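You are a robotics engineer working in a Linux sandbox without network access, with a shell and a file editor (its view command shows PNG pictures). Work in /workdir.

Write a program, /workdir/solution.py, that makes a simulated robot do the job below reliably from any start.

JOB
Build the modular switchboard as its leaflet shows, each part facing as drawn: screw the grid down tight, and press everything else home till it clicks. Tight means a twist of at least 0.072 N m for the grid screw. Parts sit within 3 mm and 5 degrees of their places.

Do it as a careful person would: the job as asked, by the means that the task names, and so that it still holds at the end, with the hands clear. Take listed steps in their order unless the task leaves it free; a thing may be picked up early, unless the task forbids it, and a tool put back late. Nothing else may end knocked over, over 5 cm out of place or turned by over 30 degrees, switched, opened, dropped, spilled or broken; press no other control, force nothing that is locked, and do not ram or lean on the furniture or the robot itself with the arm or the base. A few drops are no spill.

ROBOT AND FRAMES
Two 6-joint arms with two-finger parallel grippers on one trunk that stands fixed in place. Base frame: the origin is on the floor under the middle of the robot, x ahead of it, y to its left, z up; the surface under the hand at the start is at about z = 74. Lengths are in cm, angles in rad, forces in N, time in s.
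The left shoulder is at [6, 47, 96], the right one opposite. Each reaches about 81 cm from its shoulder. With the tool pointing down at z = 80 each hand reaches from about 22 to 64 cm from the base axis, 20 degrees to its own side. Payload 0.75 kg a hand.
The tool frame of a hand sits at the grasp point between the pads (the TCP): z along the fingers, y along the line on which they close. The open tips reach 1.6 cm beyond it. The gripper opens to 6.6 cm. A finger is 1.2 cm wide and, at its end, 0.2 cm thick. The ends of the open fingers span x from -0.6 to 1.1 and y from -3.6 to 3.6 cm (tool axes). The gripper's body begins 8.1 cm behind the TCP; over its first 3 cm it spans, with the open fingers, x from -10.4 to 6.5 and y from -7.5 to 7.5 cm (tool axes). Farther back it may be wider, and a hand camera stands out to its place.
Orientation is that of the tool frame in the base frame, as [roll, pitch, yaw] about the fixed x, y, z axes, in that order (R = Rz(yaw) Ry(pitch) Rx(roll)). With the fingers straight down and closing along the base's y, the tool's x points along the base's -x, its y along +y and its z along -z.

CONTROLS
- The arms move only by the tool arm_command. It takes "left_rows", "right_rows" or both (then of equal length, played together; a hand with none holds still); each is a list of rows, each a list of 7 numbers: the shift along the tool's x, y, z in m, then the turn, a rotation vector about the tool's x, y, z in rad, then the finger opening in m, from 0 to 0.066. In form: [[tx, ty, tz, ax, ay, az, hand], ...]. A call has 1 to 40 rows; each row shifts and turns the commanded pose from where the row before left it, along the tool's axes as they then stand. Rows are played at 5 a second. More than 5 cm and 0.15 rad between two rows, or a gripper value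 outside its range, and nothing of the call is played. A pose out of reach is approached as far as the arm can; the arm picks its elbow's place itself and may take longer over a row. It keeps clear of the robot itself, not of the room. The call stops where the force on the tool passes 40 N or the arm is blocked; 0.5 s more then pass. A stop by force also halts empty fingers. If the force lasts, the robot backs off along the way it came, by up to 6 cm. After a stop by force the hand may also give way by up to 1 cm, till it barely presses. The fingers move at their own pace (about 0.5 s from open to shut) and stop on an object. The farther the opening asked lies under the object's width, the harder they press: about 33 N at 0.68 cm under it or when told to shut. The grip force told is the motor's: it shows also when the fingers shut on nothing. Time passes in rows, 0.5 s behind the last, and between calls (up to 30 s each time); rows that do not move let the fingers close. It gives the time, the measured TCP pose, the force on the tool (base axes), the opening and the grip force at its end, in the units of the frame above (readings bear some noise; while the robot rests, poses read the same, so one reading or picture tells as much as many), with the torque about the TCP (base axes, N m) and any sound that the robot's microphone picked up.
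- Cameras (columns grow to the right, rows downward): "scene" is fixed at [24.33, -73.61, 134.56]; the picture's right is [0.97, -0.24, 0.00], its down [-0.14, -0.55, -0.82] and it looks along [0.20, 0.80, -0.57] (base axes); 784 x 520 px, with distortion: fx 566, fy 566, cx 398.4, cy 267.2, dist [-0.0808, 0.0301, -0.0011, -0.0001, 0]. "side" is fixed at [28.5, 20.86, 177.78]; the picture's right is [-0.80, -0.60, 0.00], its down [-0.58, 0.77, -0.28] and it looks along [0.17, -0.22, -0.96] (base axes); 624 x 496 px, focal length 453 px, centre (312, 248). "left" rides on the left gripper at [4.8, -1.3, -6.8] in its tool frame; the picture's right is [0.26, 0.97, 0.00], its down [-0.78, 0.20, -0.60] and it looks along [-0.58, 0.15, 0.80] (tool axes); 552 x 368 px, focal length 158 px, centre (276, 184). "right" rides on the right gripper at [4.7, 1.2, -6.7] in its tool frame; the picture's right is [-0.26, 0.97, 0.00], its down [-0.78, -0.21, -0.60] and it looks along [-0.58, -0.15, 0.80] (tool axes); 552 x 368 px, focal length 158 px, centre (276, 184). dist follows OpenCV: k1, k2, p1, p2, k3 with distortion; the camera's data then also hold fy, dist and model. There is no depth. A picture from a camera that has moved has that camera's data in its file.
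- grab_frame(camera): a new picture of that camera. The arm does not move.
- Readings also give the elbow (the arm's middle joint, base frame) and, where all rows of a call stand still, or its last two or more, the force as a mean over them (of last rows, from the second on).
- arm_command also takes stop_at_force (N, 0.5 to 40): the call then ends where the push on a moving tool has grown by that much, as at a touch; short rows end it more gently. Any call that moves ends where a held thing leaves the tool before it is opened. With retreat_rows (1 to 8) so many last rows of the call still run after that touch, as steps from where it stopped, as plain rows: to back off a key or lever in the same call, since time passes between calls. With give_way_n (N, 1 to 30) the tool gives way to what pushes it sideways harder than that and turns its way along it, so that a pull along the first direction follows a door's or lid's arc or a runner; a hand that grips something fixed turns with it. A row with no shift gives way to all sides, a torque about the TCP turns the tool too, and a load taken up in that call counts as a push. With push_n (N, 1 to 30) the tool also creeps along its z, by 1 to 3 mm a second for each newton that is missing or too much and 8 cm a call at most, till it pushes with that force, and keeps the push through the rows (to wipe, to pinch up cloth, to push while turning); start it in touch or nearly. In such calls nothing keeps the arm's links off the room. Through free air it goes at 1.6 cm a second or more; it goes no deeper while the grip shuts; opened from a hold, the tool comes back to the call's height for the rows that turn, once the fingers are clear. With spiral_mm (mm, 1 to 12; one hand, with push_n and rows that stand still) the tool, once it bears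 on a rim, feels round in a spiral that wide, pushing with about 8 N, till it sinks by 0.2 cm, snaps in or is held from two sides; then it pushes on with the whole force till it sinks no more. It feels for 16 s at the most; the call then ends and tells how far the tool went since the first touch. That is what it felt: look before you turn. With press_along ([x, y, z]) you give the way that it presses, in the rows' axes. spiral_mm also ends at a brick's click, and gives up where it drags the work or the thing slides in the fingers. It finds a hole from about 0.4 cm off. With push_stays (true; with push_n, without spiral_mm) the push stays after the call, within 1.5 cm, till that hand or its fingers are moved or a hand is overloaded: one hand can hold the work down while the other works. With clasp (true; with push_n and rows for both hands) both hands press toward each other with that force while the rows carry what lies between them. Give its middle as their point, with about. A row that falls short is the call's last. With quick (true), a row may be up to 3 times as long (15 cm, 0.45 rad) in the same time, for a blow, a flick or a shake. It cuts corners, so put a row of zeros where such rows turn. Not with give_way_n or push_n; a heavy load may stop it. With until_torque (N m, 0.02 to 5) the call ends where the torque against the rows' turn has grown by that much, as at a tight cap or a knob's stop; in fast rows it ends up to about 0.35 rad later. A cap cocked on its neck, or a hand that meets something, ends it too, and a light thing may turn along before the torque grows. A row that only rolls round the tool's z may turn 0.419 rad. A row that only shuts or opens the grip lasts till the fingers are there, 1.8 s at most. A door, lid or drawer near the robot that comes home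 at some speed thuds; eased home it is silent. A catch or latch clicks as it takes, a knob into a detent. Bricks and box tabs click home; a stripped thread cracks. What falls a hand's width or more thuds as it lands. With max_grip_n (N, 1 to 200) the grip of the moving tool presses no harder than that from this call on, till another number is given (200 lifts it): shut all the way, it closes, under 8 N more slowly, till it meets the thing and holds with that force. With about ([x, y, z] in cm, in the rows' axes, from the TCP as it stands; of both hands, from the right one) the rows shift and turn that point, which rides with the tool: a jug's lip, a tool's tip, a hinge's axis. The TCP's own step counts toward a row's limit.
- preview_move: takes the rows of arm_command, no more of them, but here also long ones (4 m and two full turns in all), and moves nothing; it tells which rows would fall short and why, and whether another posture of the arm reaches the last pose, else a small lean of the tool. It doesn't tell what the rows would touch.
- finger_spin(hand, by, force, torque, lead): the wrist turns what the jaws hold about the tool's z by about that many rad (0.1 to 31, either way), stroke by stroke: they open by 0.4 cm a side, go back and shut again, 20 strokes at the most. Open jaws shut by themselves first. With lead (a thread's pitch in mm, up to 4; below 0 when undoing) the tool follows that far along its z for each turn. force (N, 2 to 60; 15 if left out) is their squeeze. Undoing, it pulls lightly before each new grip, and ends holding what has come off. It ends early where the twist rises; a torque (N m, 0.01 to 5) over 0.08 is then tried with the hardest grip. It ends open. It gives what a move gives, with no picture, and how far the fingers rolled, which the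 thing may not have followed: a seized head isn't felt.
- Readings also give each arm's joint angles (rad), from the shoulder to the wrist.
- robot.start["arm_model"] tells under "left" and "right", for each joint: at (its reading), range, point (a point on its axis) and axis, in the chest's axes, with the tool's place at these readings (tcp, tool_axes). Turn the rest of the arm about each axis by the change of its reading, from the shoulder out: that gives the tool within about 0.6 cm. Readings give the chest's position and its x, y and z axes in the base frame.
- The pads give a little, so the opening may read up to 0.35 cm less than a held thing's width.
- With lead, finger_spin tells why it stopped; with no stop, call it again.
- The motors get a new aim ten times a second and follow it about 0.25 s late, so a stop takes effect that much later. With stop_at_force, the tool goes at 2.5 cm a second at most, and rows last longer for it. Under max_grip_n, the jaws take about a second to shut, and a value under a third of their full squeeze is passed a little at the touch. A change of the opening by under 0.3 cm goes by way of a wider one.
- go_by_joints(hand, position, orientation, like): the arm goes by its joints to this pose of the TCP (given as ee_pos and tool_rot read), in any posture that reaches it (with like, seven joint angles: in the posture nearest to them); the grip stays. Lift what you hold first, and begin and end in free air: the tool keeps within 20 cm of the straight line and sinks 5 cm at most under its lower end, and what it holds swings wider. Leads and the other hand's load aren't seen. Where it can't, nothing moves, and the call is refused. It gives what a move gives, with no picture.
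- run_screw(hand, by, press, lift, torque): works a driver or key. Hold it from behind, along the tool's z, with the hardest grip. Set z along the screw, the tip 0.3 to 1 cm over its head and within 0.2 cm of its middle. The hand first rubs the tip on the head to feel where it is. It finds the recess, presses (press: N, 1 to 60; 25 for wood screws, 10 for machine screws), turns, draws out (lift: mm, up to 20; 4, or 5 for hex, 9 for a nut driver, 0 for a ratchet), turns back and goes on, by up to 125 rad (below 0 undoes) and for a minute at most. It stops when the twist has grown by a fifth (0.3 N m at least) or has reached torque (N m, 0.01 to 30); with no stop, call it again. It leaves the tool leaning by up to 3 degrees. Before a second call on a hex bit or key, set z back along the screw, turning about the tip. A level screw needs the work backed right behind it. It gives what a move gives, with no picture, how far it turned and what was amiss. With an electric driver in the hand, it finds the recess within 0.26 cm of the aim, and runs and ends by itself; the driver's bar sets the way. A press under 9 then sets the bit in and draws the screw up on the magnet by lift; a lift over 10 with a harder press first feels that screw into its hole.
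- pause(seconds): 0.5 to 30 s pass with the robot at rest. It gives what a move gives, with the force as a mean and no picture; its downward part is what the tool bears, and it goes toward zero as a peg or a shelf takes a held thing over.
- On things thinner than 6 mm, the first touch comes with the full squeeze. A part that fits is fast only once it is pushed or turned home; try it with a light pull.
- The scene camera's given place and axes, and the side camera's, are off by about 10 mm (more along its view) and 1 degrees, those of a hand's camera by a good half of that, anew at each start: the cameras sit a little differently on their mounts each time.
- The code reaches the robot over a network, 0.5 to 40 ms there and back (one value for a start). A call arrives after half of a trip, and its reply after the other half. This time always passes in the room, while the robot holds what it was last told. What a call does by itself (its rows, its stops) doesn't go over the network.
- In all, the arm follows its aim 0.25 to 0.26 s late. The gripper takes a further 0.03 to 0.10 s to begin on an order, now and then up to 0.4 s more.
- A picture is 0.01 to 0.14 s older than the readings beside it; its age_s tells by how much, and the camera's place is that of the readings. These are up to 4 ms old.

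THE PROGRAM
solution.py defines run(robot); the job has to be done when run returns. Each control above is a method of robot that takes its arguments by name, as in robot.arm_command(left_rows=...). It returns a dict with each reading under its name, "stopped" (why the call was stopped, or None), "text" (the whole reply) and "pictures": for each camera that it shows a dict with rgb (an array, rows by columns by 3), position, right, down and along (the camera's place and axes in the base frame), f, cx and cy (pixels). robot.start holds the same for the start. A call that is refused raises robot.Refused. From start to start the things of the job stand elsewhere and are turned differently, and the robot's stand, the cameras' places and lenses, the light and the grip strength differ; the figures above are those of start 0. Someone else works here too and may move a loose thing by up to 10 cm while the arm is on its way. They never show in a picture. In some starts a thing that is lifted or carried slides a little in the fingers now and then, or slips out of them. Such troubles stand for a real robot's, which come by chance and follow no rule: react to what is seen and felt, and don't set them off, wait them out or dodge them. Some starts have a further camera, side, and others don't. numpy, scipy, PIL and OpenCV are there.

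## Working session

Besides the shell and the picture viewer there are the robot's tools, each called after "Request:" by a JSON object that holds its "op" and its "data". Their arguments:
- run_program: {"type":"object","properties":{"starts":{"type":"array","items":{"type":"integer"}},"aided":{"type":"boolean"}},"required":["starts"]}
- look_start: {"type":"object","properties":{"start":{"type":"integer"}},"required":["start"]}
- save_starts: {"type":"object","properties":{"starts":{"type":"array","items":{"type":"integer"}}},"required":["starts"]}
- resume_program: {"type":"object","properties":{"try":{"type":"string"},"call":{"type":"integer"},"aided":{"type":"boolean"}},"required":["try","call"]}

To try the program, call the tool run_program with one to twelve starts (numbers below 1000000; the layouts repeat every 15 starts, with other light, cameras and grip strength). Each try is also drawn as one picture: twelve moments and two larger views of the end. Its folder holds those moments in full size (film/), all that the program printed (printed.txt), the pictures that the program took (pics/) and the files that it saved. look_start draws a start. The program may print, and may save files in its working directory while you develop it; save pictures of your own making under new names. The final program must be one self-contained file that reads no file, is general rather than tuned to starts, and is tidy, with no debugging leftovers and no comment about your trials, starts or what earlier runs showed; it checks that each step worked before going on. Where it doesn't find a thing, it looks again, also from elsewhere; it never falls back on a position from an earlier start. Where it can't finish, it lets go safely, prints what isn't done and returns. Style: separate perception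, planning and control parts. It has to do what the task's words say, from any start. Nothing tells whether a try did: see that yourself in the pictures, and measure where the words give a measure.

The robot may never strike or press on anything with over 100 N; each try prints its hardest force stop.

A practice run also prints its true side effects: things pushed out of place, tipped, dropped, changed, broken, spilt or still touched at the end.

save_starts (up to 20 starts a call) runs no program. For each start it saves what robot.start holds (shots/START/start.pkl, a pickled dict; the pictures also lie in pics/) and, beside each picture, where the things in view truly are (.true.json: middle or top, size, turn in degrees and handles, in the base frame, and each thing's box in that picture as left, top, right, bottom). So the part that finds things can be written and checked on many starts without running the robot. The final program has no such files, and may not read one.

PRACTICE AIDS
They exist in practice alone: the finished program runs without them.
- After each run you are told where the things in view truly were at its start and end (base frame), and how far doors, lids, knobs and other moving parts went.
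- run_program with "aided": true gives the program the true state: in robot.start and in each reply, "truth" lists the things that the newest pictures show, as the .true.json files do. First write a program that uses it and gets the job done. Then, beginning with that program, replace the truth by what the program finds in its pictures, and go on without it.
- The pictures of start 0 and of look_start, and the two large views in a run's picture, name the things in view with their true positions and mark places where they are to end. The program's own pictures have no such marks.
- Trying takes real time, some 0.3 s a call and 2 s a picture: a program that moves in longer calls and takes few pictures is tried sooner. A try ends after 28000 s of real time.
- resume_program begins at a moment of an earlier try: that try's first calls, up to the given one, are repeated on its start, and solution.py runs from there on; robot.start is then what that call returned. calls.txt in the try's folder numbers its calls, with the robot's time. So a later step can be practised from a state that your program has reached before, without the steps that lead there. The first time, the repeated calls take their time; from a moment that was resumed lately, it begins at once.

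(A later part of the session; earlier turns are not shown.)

```bash
cd /workdir && wc -l src/*.py && cat src/a_geometry.py src/b_models.py
```

```text
   155 src/a_geometry.py
   402 src/b_models.py
   769 src/c_perception.py
   436 src/d_planning.py
   173 src/e_control.py
  1021 src/f_job.py
  2956 total
"""Builds the modular switchboard of the leaflet with two arms and their hand cameras.

Lengths are in cm, angles in rad, poses are 4 x 4 matrices. The work frame has its origin under the
middle of the wall box, on the mat, with x away from the robot, y to its left and z up.

The file has five parts: geometry, models, perception, planning and control.
"""
import collections
import contextlib
import functools
import itertools
from dataclasses import dataclass, field, replace

import cv2
import numpy as np
from scipy.spatial.transform import Rotation

# ======================================================================================
# Geometry
# ======================================================================================

DEG = np.pi / 180
X, Y, Z = np.eye(3)


def shift(x=0.0, y=0.0, z=0.0):
    pose = np.eye(4)
    pose[:3, 3] = x, y, z
    return pose


def turn(rotation_vector):
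    pose = np.eye(4)
    pose[:3, :3] = cv2.Rodrigues(np.asarray(rotation_vector, float))[0]
    return pose


def inverse(pose):
    result = np.eye(4)
    result[:3, :3] = pose[:3, :3].T
    result[:3, 3] = -pose[:3, :3].T @ pose[:3, 3]
    return result


def apply(pose, points):
    return np.asarray(points, float) @ pose[:3, :3].T + pose[:3, 3]


def nudged(pose, step):
    """The pose shifted by step[:3] and turned about its own origin by step[3:], in outer axes."""
    result = turn(step[3:]) @ pose
    result[:3, 3] = pose[:3, 3] + step[:3]
    return result


def difference(pose, reference):
    """The step that nudges the reference into the pose."""
    rotation = Rotation.from_matrix(pose[:3, :3] @ reference[:3, :3].T)
    return np.r_[pose[:3, 3] - reference[:3, 3], rotation.as_rotvec()]


def lever(offset):
    """Turns a small step of a body at one point into its step at a point that lies offset from it."""
    result = np.eye(6)
    result[:3, 3:] = np.cross(offset, np.eye(3))
    return result


def spread(*deviations):
    return np.diag(np.square(deviations))


def length(vectors):
    return np.linalg.norm(vectors, axis=-1)


def unit(vectors):
    return vectors / np.maximum(length(vectors), 1e-9)[..., None]


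def yaw_of(pose):
    return np.arctan2(pose[1, 0], pose[0, 0])


def tilt_of(pose):
    return np.arccos(np.clip(pose[2, 2], -1, 1))


def lattice(*axes):
    return np.stack(np.meshgrid(*axes, indexing="ij"), -1).reshape(-1, len(axes)).astype(float)


FINGERS_DOWN = turn(np.pi * Y)


class Linkage:
    """Kinematics of one arm as its motors read it: waist, shoulder, elbow and three wrist joints."""

    def __init__(self, start, side):
        model = start["arm_model"][side]
        points = np.array(model["point"])
        self.sense = np.sign(model["axis"][0][2])
        self.shoulder = points[1] + start["chest position"]
        upper = points[3] - points[1]
        self.upper = length(upper)
        self.crank = np.arctan2(length(upper[:2]), upper[2]) - model["at"][1]
        self.fore = length(points[5] - points[3])
        self.hand = length(model["tcp"] - points[5])
        self.low, self.high = np.delete(model["range"], 2, axis=0).T
        self.span = self.upper + self.fore
        self.posture = 1  # 1 while the wrist is bent down from the forearm's line, -1 while it is bent up

    def motion(self, q):
        """The tool's pose, and its step for a unit turn of each joint."""
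        s = self.sense
        chain = ((s * Z, q[0], 0), (Y, q[1] + self.crank, self.upper), (Y, q[2] - self.crank, self.fore),
                 (s * Z, q[3], 0), (Y, q[4], 0), (s * Z, q[5], self.hand))
        pose, axes, points = shift(*self.shoulder), [], []
        for axis, angle, link in chain:
            axes.append(pose[:3, :3] @ axis)
            points.append(pose[:3, 3])
            pose = pose @ turn(angle * axis) @ shift(z=link)
        return pose, np.hstack([np.cross(axes, pose[:3, 3] - points), axes]).T

    def pose(self, q):
        return self.motion(q)[0]

    def wrist(self, poses):
        """The wrist's middle as seen from the shoulder."""
        return poses[..., :3, 3] - poses[..., :3, 2] * self.hand - self.shoulder

    def joints(self, poses):
        """Joint angles for one pose or an array of poses, elbow up."""
        wrist = self.wrist(poses)
        heading = np.arctan2(wrist[..., 1], wrist[..., 0])
        cosine = (length(wrist) ** 2 - self.upper ** 2 - self.fore ** 2) / (2 * self.upper * self.fore)
        bend = np.arccos(np.clip(cosine, -1, 1))
        lean = (np.arctan2(length(wrist[..., :2]), wrist[..., 2])
                - np.arctan2(self.fore * np.sin(bend), self.upper + self.fore * np.cos(bend)))
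        slope = lean + bend
        along = np.stack([np.cos(heading) * np.sin(slope), np.sin(heading) * np.sin(slope), np.cos(slope)], -1)
        across = np.stack([-np.sin(heading), np.cos(heading), 0 * heading], -1)
        m = np.stack([np.cross(across, along), across, along], -2) @ poses[..., :3, :3]
        s, p = self.sense, self.posture
        return np.stack([s * heading, lean - self.crank, bend + self.crank,
                         s * np.arctan2(p * m[..., 1, 2], p * m[..., 0, 2]), p * np.arccos(np.clip(m[..., 2, 2], -1, 1)),
                         s * np.arctan2(p * m[..., 2, 1], -p * m[..., 2, 0])], -1)

    def weight_levers(self, q):
        """How strongly the arm's weight turns each joint, in rough units."""
        upper, fore, roll, pitch = q[..., 1] + self.crank, q[..., 1] + q[..., 2], q[..., 3], q[..., 4]
        hand = np.sin(fore) * np.cos(pitch) + np.cos(fore) * np.sin(pitch) * np.cos(roll)
        elbow = np.sin(fore) + 0.2 * hand
        return np.stack([0 * fore, 1.3 * np.sin(upper) + elbow, elbow, -np.sin(fore) * np.sin(pitch) * np.sin(roll),
                         np.cos(fore) * np.sin(pitch) + np.sin(fore) * np.cos(pitch) * np.cos(roll), 0 * fore], -1)
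# ======================================================================================
# Models: the shapes of the kit, the bench and the hand, and what the leaflet asks for
# ======================================================================================


class Shape:
    """A rigid body: the edges that show in a picture, and the blocks and upright drums that fill it."""

    def __init__(self, edges=(), solids=()):
        self.edges = np.array(edges, float).reshape(-1, 2, 3)
        self.solids = np.array(solids, float).reshape(-1, 7)
        self.centres, self.halves, self.round = self.solids[:, :3], self.solids[:, 3:6], self.solids[:, 6] > 0
        self.radius = length(abs(self.centres) + self.halves).max(initial=0)
        self.low = (self.centres - self.halves).min(0, initial=np.inf)
        self.high = (self.centres + self.halves).max(0, initial=-np.inf)

    @property
    def middle(self):
        return (self.low + self.high) / 2

    def distance(self, points):
        """From each point to the body; below zero inside it."""
        offsets = points[..., None, :] - self.centres
        gaps = abs(offsets) - self.halves
        gaps[..., self.round, 0] = length(offsets[..., self.round, :2]) - self.halves[self.round, 0]
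        gaps[..., self.round, 1] = -np.inf
        return (length(np.maximum(gaps, 0)) + np.minimum(gaps.max(-1), 0)).min(-1, initial=np.inf)

    def meets(self, eye, points, margin):
        """After which fraction of the way from the eye to each point a ray meets the body, grown by the margin."""
        start, halves = eye - self.centres, np.maximum(self.halves + margin, 0.005)
        rays = (points - eye)[:, None] + 1e-9
        enter = (-np.sign(rays) * halves - start) / rays
        leave = (np.sign(rays) * halves - start) / rays
        if self.round.any():
            flat, origin = rays[..., :2], start[self.round, :2]
            nearest = -(flat * origin).sum(-1) / (flat ** 2).sum(-1)
            inside = halves[self.round, 0] ** 2 - ((origin + nearest[..., None] * flat) ** 2).sum(-1)
            chord = np.sign(inside) * np.sqrt(abs(inside)) / length(flat)
            enter[:, self.round, 0], leave[:, self.round, 0] = nearest - chord, nearest + chord
        enter, leave = enter.max(-1), leave.min(-1)
        return np.where((enter < leave) & (leave > 0), enter, np.inf).min(-1, initial=np.inf)

    def hides(self, eye, points):
        return self.meets(eye, points, -0.03) < 0.999

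    def grown(self, margin):
        return Shape(solids=self.solids + margin * np.array([0, 0, 0, 1, 1, 1, 0]))

    def corners(self):
        return lattice(*zip(self.low, self.high))

    def surface(self):
        """Points on the block that bounds the body."""
        return lattice(*(np.linspace(a, b, int((b - a) / 2) + 2) for a, b in zip(self.low, self.high)))

    def outline(self, eye):
        """The edges, with the sides of the drums as they are seen from the eye."""
        centres, halves = self.centres[self.round], self.halves[self.round]
        towards = (eye - centres) * [1, 1, 0]
        sine = np.minimum(halves[:, :1] / np.maximum(length(towards), 1e-6)[:, None], 1)
        lines = [self.edges]
        for side in (-1, 1):
            normal = unit(towards) * sine + side * np.cross(Z, unit(towards)) * np.sqrt(1 - sine ** 2)
            middle = centres + halves[:, :1] * normal
            lines.append(np.stack([middle - halves * Z, middle + halves * Z], 1))
        return np.concatenate(lines)


def loop(corners):
    return list(zip(corners, np.roll(corners, -1, axis=0)))


def rectangle(half_x, half_y, z, x=0.0, y=0.0):
    return loop([(x + i * half_x, y + j * half_y, z) for i, j in ((-1, -1), (1, -1), (1, 1), (-1, 1))])


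def circle(radius, z, x=0.0, y=0.0):
    angles = np.linspace(0, 2 * np.pi, 12 if radius < 0.8 else 24, endpoint=False)
    radius /= np.cos(angles[1] / 2)
    return loop([(x + radius * np.cos(a), y + radius * np.sin(a), z) for a in angles])


def frame(half_x, half_y, foot, top):
    """All twelve edges of a block."""
    posts = [((x, y, foot), (x, y, top)) for x in (-half_x, half_x) for y in (-half_y, half_y)]
    return rectangle(half_x, half_y, foot) + rectangle(half_x, half_y, top) + posts


def block(half_x, half_y, foot, top, x=0.0, y=0.0):
    return [(x, y, (foot + top) / 2, half_x, half_y, (top - foot) / 2, 0)]


def drum(radius, foot, top, x=0.0, y=0.0):
    return [(x, y, (foot + top) / 2, radius, radius, (top - foot) / 2, 1)]


def span(xs, ys, zs):
    return block(np.ptp(xs) / 2, np.ptp(ys) / 2, *zs, np.mean(xs), np.mean(ys))


def both(make):
    return make(-1) + make(1)


@dataclass(eq=False)
class Thing:
    shape: Shape
    pose: np.ndarray = field(default_factory=shift)

    def distance(self, points):
        return self.shape.distance(apply(inverse(self.pose), points))

    def meets(self, eye, points, margin=0.0):
        back = inverse(self.pose)
        return self.shape.meets(apply(back, eye), apply(back, points), margin)

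    @property
    def middle(self):
        return apply(self.pose, self.shape.middle)


MAT_HEIGHT = 75.2
MAT_X, MAT_Y = (-12.0, 20.18), (-40.56, 39.55)
TABLE_Z, TABLE_FRONT = -1.2, -15.18
BOX_X, BOX_Y, BOX_TOP = 8.0, 11.25, 5.0
INNER_X, INNER_Y, FLOOR = 7.13, 10.38, 0.66
LEDGE_Y, LEDGE_TOP = 7.64, 4.1
BAR_X, PEG_Y, SCREW_Y, ROW_X, PITCH = 3.0, 2.8, 9.0, 3.35, 2.25

BOX = Shape(
    rectangle(BOX_X, BOX_Y, BOX_TOP) + rectangle(INNER_X, INNER_Y, BOX_TOP) + rectangle(INNER_X, LEDGE_Y, FLOOR)
    + rectangle(INNER_X, LEDGE_Y, LEDGE_TOP)[::2] + both(lambda s: rectangle(0.6, 2.0, FLOOR, s * BAR_X)),
    block(BOX_X, BOX_Y, 0, FLOOR)
    + both(lambda s: span((s * INNER_X, s * BOX_X), (-BOX_Y, BOX_Y), (0, BOX_TOP))
           + span((-BOX_X, BOX_X), (s * INNER_Y, s * BOX_Y), (0, BOX_TOP))
           + span((-INNER_X, INNER_X), (s * LEDGE_Y, s * INNER_Y), (0, LEDGE_TOP))))

RIM = Shape(rectangle(BOX_X - 0.02, BOX_Y - 0.01, BOX_TOP - 0.013))  # the outline of the box's rounded top edge

BENCH = Shape(
    [((MAT_X[0], MAT_Y[0], 0), (MAT_X[0], MAT_Y[1], 0)), ((MAT_X[1], MAT_Y[0], 0), (MAT_X[1], -10, 0)),
     ((TABLE_FRONT, -60, TABLE_Z), (TABLE_FRONT, 40, TABLE_Z))] + [((MAT_X[0], y, 0), (17, y, 0)) for y in MAT_Y],
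    span(MAT_X, MAT_Y, (TABLE_Z, 0)) + span((TABLE_FRONT, 28), (-90, 43), (-5, TABLE_Z)))

RACK_TOP, HOLDER_FLOOR = 2.2, 0.5
CHOCKS = both(lambda s: block(0.65, 4.6, 0, 0.9, 8.65 * s) + block(4.1, 0.65, 0, 0.9, 0, 11.9 * s))
RACK_PLACES = [(-4, 27, RACK_TOP), (11.6, 27, RACK_TOP)]
RACKS = both(lambda s: sum((block(5.8, 1.0, 0, z, x, y + 8.5 * s) for x, y, z in RACK_PLACES), []))
DRIVER_REST = sum((block(0.3, 0.6, 0, 0.8, x, y) for x in (13.4, 17.2) for y in (-6.5, 8.07)), [])
HOLDER = block(1.0, 3.0, 0, HOLDER_FLOOR, 15.7, -30.4) + both(lambda s: block(0.3, 3.0, 0, 1.3, 15.7 + 0.7 * s, -30.4))
FITTINGS = Shape(solids=CHOCKS + RACKS + DRIVER_REST + HOLDER)

ROOM = Shape(solids=span((MAT_X[1], 22), (-90, 43), (0, 2)) + span((21, 28), (-90, 43), (0, 4.5))
             + span((27, 35), (-120, 90), (0, 90)) + span((-12, 20), (-62, -42.6), (TABLE_Z, 1.3))
             + span((-12, 20), (-100, -62), (0, 8)) + span((20, 28), (-100, -55), (0, 36))
             + sum((span((20.9 + 0.6 * step, 28), (-21, 21), (4, 9 + 5 * step)) for step in range(6)), []))
CLUTTER = Shape(solids=span((TABLE_FRONT, MAT_X[1]), (-42, 42), (0, 4.5)))  # where any loose part may stand
STAND = Shape(solids=span((-30, 18.5), (-62, 62), (60, 83.5)))

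WIDEST = 6.6
FINGERTIP = np.array([0.34, 0.0, 1.63])
PAD = FINGERTIP - 0.5 * Z
FINGER_SECTIONS = np.array([  # z, x from, x to, y from and y to beyond the half opening; tool axes
    [1.63, -0.14, 0.82, 0.0, 0.18], [-2.0, -1.44, 1.55, 0.36, 1.77], [-2.8, -1.72, 1.72, 0.44, 2.5],
    [-3.5, -2.0, 1.9, 0.5, 3.0], [-4.5, -2.33, 2.06, 0.6, 3.1], [-6.0, -2.4, 2.1, 0.7, 3.0],
    [-8.1, -2.4, 2.1, 0.7, 3.0]])


def finger_corners(opening):
    """Corners by finger and cross-section, in tool axes."""
    return np.array([[[(x, side * (opening / 2 + y), z) for x in (x0, x1) for y in (y0, y1)]
                      for z, x0, x1, y0, y1 in FINGER_SECTIONS] for side in (-1, 1)])


def finger_edges(opening, eye):
    """The straight edges that outline the fingers for a camera at the eye, in tool axes."""
    edges = []
    for side, corners in zip((-1, 1), finger_corners(opening)):
        edges.append((corners[0, 3], corners[1, 3]))
        if opening / 2 - side * eye[1] > 0.9:
            edges += [(corners[0, 0], corners[4, 0]), (corners[0, 0], corners[0, 2])]
    return edges


def finger_sections(heights):
    return np.array([np.interp(-heights, -FINGER_SECTIONS[:, 0], column) for column in FINGER_SECTIONS.T])


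def finger_distance(points, opening):
    """From points in tool axes to the nearer finger; below zero inside it."""
    _, x0, x1, y0, y1 = finger_sections(points[..., 2])
    x, y = points[..., 0], abs(points[..., 1]) - opening / 2
    gaps = np.stack([np.maximum(x0 - x, x - x1), np.maximum(y0 - y, y - y1), points[..., 2] - FINGERTIP[2]], -1)
    return length(np.maximum(gaps, 0)) + np.minimum(gaps.max(-1), 0)


def hand_points(opening, mount):
    """Points on the hand's surface in tool axes, and the room that each should have to spare."""
    sections = finger_sections(np.array([1.63, 1.2, 0.7, 0.1, -0.6, -1.3, -2.0, -2.8, -3.5, -4.5, -6.0])).T
    points = [lattice(np.linspace(x0, x1, 3), side * (opening / 2 + np.array([y0, y1])), [z])
              for z, x0, x1, y0, y1 in sections for side in (-1, 1)]
    points += [lattice([-2.7, 0, 3], np.linspace(-1, 1, 7) * max(5.3, opening / 2 + 4.2), [-8.1, -11]),
               lattice([-3.5, 3.5], [-3.5, 3.5], [-15, -19, -23]),
               lattice([-10.4, -8, -6], [-2.3, 0, 2.3], [-9.5, -13.5]),
               mount[:3, 3] + lattice([-0.6, 0.6, 1.8], [-1.2, 0, 1.2], [0.5, -2])]
    points = np.concatenate(points)
    return points, np.interp(-points[:, 2], [-1, 4.5, 8], [0, 0.08, 0.7])


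# Colours of level faces, as logarithms against the mat (lightness, red over blue, green over both), and their leeway.
WHITE = (0.95, 0.48, 0.00, 0.18, 0.09, 0.04)
CREAM = (0.83, 0.70, 0.05, 0.20, 0.10, 0.04)
SLATE = (0.79, 0.37, 0.00, 0.25, 0.10, 0.04)
STEEL = (0.50, 0.48, 0.00, 0.55, 0.14, 0.04)
GREY = (0.47, 0.45, 0.00, 0.27, 0.09, 0.04)
BLACK = (-0.35, 0.40, 0.00, 0.40, 0.20, 0.06)
CRIMSON = (0.05, 1.50, -0.44, 0.50, 0.60, 0.20)
ORANGE = (0.15, 2.10, 0.25, 0.40, 0.70, 0.25)
YELLOW = (0.74, 1.60, 0.47, 0.30, 0.45, 0.20)
BRASS = (0.30, 1.30, 0.25, 0.50, 0.50, 0.16)
GREEN = (-0.10, 0.44, 0.50, 0.30, 0.20, 0.18)
BLUE = (0.08, -0.30, -0.09, 0.35, 0.25, 0.05)


def patches(colour, points, normal=Z):
    return [(*point, *normal, *colour) for point in points]


def coat(colour, half_x, half_y, z):
    """Patches on the four upright faces of a block."""
    return both(lambda s: patches(colour, [(s * half_x, 0.7 * half_y, z)], s * X)
                + patches(colour, [(0, s * half_y, z)], s * Y))


@dataclass(eq=False)
class Kind:
    """A kind of part. Its frame lies in the middle of its foot and is the work frame's way round when built in."""
    name: str
    shape: Shape
    patches: list  # spots whose colours tell it from other kinds: point, normal, colour
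    grips: list  # the point between the pads, the line on which they close, the width there
    outlines: int  # in how many turns about its z it has the same outline
    symmetry: int  # in how many of them it is the same altogether

    @property
    def plate(self):
        return self.shape.high[0] > 6

    def turns(self, count):
        return [turn(2 * np.pi * i / count * Z) for i in range(count)]


class Part(Thing):
    def __init__(self, kind, pose):
        super().__init__(kind.shape, pose)
        self.kind = kind
        self.evidence = 0.0  # the log odds that it faces this way and not the other, where only a small sign tells
        self.inspected = False

    @property
    def exposed(self):
        """Whether it is small and stands outside the box, where a touch would topple it."""
        return self.shape.radius < 6 and (abs(self.pose[:2, 3]) > [BOX_X, BOX_Y]).any()


CAP_FOOT, CAP_TOP, ROUND = 2.3, 3.5, 12


def module(name, slots, colour, marks, edges=(), solids=(), symmetry=1):
    cap, body = slots * PITCH / 2 - 0.015, slots * PITCH / 2 - 0.215
    shape = Shape([*frame(1.92, body, 0, CAP_FOOT), *frame(2.25, cap, CAP_FOOT, CAP_TOP), *edges],
                  [*block(1.92, body, 0, CAP_FOOT), *block(2.25, cap, CAP_FOOT, CAP_TOP), *solids])
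    spots = marks + coat(colour, 2.25, cap, 2.9) + coat(BLACK, 1.92, body, 0.8) + patches(BLACK, [(0, 0, 0)], -Z)
    grips = [((0, 0, z), line, width) for z in (3.0, 3.4, 2.6) for line, width in ((X, 4.5), (Y, 2 * cap))]
    return Kind(name, shape, spots, grips, 2 * slots, symmetry)


def switch(name, colour):
    plate = block(1.92, 0.9, CAP_TOP, 3.63) + block(0.6, 0.9, CAP_TOP, 3.75, 1.3) + block(0.3, 0.9, CAP_TOP, 3.83, 1.6)
    marks = patches(WHITE, [(-0.9, 0, 3.63)]) + patches(colour, [(0.3, 0, 3.65), (1.1, 0, 3.75)])
    return module(name, 1, colour, marks, solids=plate)


def bar(name, colour):
    shape = Shape(frame(0.9, 3.5, 0, 1) + frame(0.39, 2.07, 1, 1.35) + both(lambda s: circle(0.27, 1, 0, s * PEG_Y)),
                  block(0.9, 3.5, 0, 1) + block(0.39, 2.07, 1, 1.35))
    spots = (patches(colour, lattice([-0.6, 0.6], [-2.45, 2.45], [1])) + coat(colour, 0.9, 3.5, 0.5)
             + patches(BRASS, lattice([0], [-1, 0, 1], [1.35])) + patches(colour, lattice([0], [-2, -1, 0, 1, 2], [0]), -Z))
    grips = [((0, y, 0.8), X, 1.8) for y in (0, -2.2, 2.2)] + [((0, y, 0.5), Z, 1.0) for y in (-3, 3)]
    return Kind(name, shape, spots, grips, 2, 2)


def ring(radius, z, angles=(0, 90, 180, 270)):
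    return [(radius * np.cos(angle * DEG), radius * np.sin(angle * DEG), z) for angle in angles]


def all_round(height, width):
    return [((0, 0, height), line, width) for line in ring(1, 0, range(0, 180, 30))]


FAN_DOTS = ring(1.76, CAP_TOP, (-120, -60, 0))
SOCKET_HOLES = [(1.16, 0, CAP_TOP), (-0.75, 0.96, CAP_TOP), (-0.75, -0.96, CAP_TOP)]
ROCKER = switch("white rocker switch", WHITE)
RED, BELL = switch("red power switch", CRIMSON), switch("grey bell push", GREY)
BLANK = module("cream blank", 1, CREAM, patches(CREAM, lattice([-1.2, 0, 1.2], [0], [CAP_TOP])), symmetry=2)
AMBER = module("amber indicator", 1, WHITE,
               patches(ORANGE, ring(0.6, 3.6, (0, 180))) + patches(WHITE, ring(1.8, CAP_TOP, (0, 180))), symmetry=2)
FAN = module("fan regulator", 2, WHITE, patches(BLUE, FAN_DOTS[:2]) + patches(WHITE, SOCKET_HOLES),
             sum((circle(r, z, x, y) for r, (x, y, z) in zip((0.26, 0.22, 0.18), FAN_DOTS)), []), drum(0.3, CAP_TOP, 4.5))
SOCKET = module("socket", 2, WHITE, patches(BLACK, SOCKET_HOLES) + patches(WHITE, ring(1.2, CAP_TOP, (60, -60))),
                sum((circle(r, z, x, y) for r, (x, y, z) in zip((0.39, 0.31, 0.31), SOCKET_HOLES)), []))
BLUE_BAR, GREEN_BAR = bar("blue neutral bar", BLUE), bar("green earth bar", GREEN)
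SCREW = Kind("grid screw",
             Shape(circle(0.43, 1.8) + circle(0.25, 1.8) + circle(0.43, 1.4) + circle(0.2, 0),
                   drum(0.43, 1.4, 1.8) + drum(0.2, 0, 1.4)),
             patches(STEEL, ring(0.3, 1.8)) + coat(STEEL, 0.14, 0.18, 0.7), all_round(1.7, 0.9), ROUND, ROUND)
SCREW_LYING = shift(y=0.9, z=0.2) @ turn(80.6 * DEG * X)
KNOB = Kind("regulator knob", Shape(circle(1.35, 0) + circle(1.33, 1.35) + circle(0.94, 1.48), drum(1.35, 0, 1.35)),
            patches(STEEL, ring(0.5, 1.48)) + patches(BLACK, ring(1.17, 1.35)) + patches(BLACK, ring(0.8, 0), -Z),
            all_round(0.95, 2.7), ROUND, ROUND)
HANDLE = 15.5  # from the screwdriver's tip to where the fingers hold it
DRIVER = Kind("screwdriver", Shape(
    circle(0.25, 1.55) + circle(1.25, 12.75) + circle(1.6, 18.75),
    drum(0.25, 0.4, 10.3) + drum(1.26, 10.7, 12.75) + drum(1.45, 13.4, 14.2) + drum(1.6, 14.8, 19.4)
    + block(0.05, 0.05, 0, 0.4) + block(0.85, 0.85, 10.3, 20.4)),
    [patch for spoke in ring(1, 0, range(0, 360, 45)) for colour, radius, z in ((GREEN, 1.26, 12), (BLACK, 1.6, 17))
     for patch in patches(colour, [radius * np.array(spoke) + z * Z], spoke)], [], ROUND, ROUND)
DRIVER_LYING = shift(z=1.45) @ turn(-87 * DEG * X) @ shift(z=-HANDLE)
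DRIVER_RESTING = shift(15.3, HANDLE - 9.7) @ DRIVER_LYING
ROWS = {ROW_X: [AMBER, ROCKER, ROCKER, ROCKER, FAN], -ROW_X: [RED, SOCKET, BLANK, ROCKER, BELL]}
MODULES = sum(ROWS.values(), [])


def slots():
    """Each module's kind, the middle of its slot in the grid and half the slot's width."""
    for x, kinds in ROWS.items():
        y = 3 * PITCH
        for kind in kinds:
            half = round(2 * kind.shape.high[1] / PITCH) * PITCH / 2
            yield kind, x, y - half, half - 0.135
            y -= 2 * half


SLOT_EDGES = sum((rectangle(2.0, half, 0.5, x, y) for _, x, y, half in slots()), [])
GRID = Kind("module grid", Shape(
    rectangle(7.01, 10.28, 0.5) + both(lambda s: circle(0.24, 0.5, 0, s * SCREW_Y)) + SLOT_EDGES,
    block(1.35, 10.26, 0, 0.5) + both(lambda s: span((s * 5.35, s * 7), (-10.26, 10.26), (0, 0.5))
                                      + span((-7, 7), (s * 6.615, s * 10.26), (0, 0.5)))
    + sum((block(2.1, 0.135, 0, 0.5, x, y + half + 0.135) for _, x, y, half in slots() if y < 5), [])),
    patches(SLATE, lattice([-4, 4], [-8.5, 8.5], [0.5])) + patches(YELLOW, [(0, 0, 0.5)]),
    [((0, PITCH / 2, 0.1), X, 2.7), ((0, -PITCH / 2, 0.1), X, 2.7)], 2, 1)
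COVER = Kind("cover plate", Shape(
    frame(8.2, 11.6, 0, 0.7) + both(lambda s: rectangle(2.31, 6.81, 0.7, s * ROW_X)),
    block(1.04, 11.6, 0, 0.7) + both(lambda s: span((s * 5.66, s * 8.2), (-11.6, 11.6), (0, 0.7))
                                     + span((-8.2, 8.2), (s * 6.81, s * 11.6), (0, 0.7)))),
    patches(WHITE, lattice([-7, 0, 7], [-9, 0, 9], [0.7])), [((0, 0, 0.8), X, 2.08)], 2, 2)


def lying_poses(kind):
    """The ways in which a part can rest on a level plane, other than upright."""
    if kind in (SCREW, DRIVER):
        return [SCREW_LYING if kind is SCREW else DRIVER_LYING]
    poses = []
    for rotation in (np.pi * X, np.pi / 2 * X, np.pi / 2 * Y)[:2 + (kind.outlines == 2)]:
        corners = apply(turn(rotation), kind.shape.edges.reshape(-1, 3))
        middle = (corners.min(0) + corners.max(0)) / 2
        poses.append(shift(-middle[0], -middle[1], -corners[:, 2].min()) @ turn(rotation))
    return poses


@dataclass(eq=False)
class Seat:
    """The place of one part in the switchboard."""
    kind: Kind
    pose: np.ndarray
    entry: float  # how high over its seat the part meets the rim that guides it
    release: float  # how high over its seat the fingers may let it go
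    force: float  # what it takes to make it click, in N; zero where nothing clicks
    part: Part = None
    turned: float = 0.0  # how far the fingers have spun a screw
    done: bool = False


GRID_TOP, MODULE_FOOT, SCREW_FOOT = 4.6, 2.4, 3.2
FACE = MODULE_FOOT + CAP_TOP
FULL_ROWS = Shape(  # all ten modules together, without the hairlines between like colours
    both(lambda s: rectangle(2.25, 6.735, FACE, s * ROW_X))
    + [((-ROW_X - 2.25, i * PITCH, FACE), (-ROW_X + 2.25, i * PITCH, FACE)) for i in (-2, -1, 0, 2)]
    + sum((circle(0.26 - 0.04 * i, FACE, ROW_X + x, y - 2 * PITCH) for i, (x, y, _) in enumerate(FAN_DOTS)), []),
    both(lambda s: block(2.25, 6.735, GRID_TOP, FACE, s * ROW_X)))


def leaflet():
    """The seats in the order of the leaflet's steps."""
    return [Seat(BLUE_BAR, shift(BAR_X, 0, FLOOR), 0.8, 0.1, 10),
            Seat(GREEN_BAR, shift(-BAR_X, 0, FLOOR), 0.8, 0.1, 10),
            Seat(GRID, shift(z=LEDGE_TOP), BOX_TOP - LEDGE_TOP, 0, 0),
            *(Seat(SCREW, shift(0, y, SCREW_FOOT), GRID_TOP - SCREW_FOOT, 0.45, 0) for y in (-SCREW_Y, SCREW_Y)),
            *(Seat(kind, shift(x, y, MODULE_FOOT), GRID_TOP - MODULE_FOOT, 0.15, 7) for kind, x, y, _ in slots()),
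            Seat(COVER, shift(z=BOX_TOP), FACE - BOX_TOP, 0.62, 10),
            Seat(KNOB, shift(ROW_X, -2 * PITCH, FACE), 1.0, 0.2, 7)]
```

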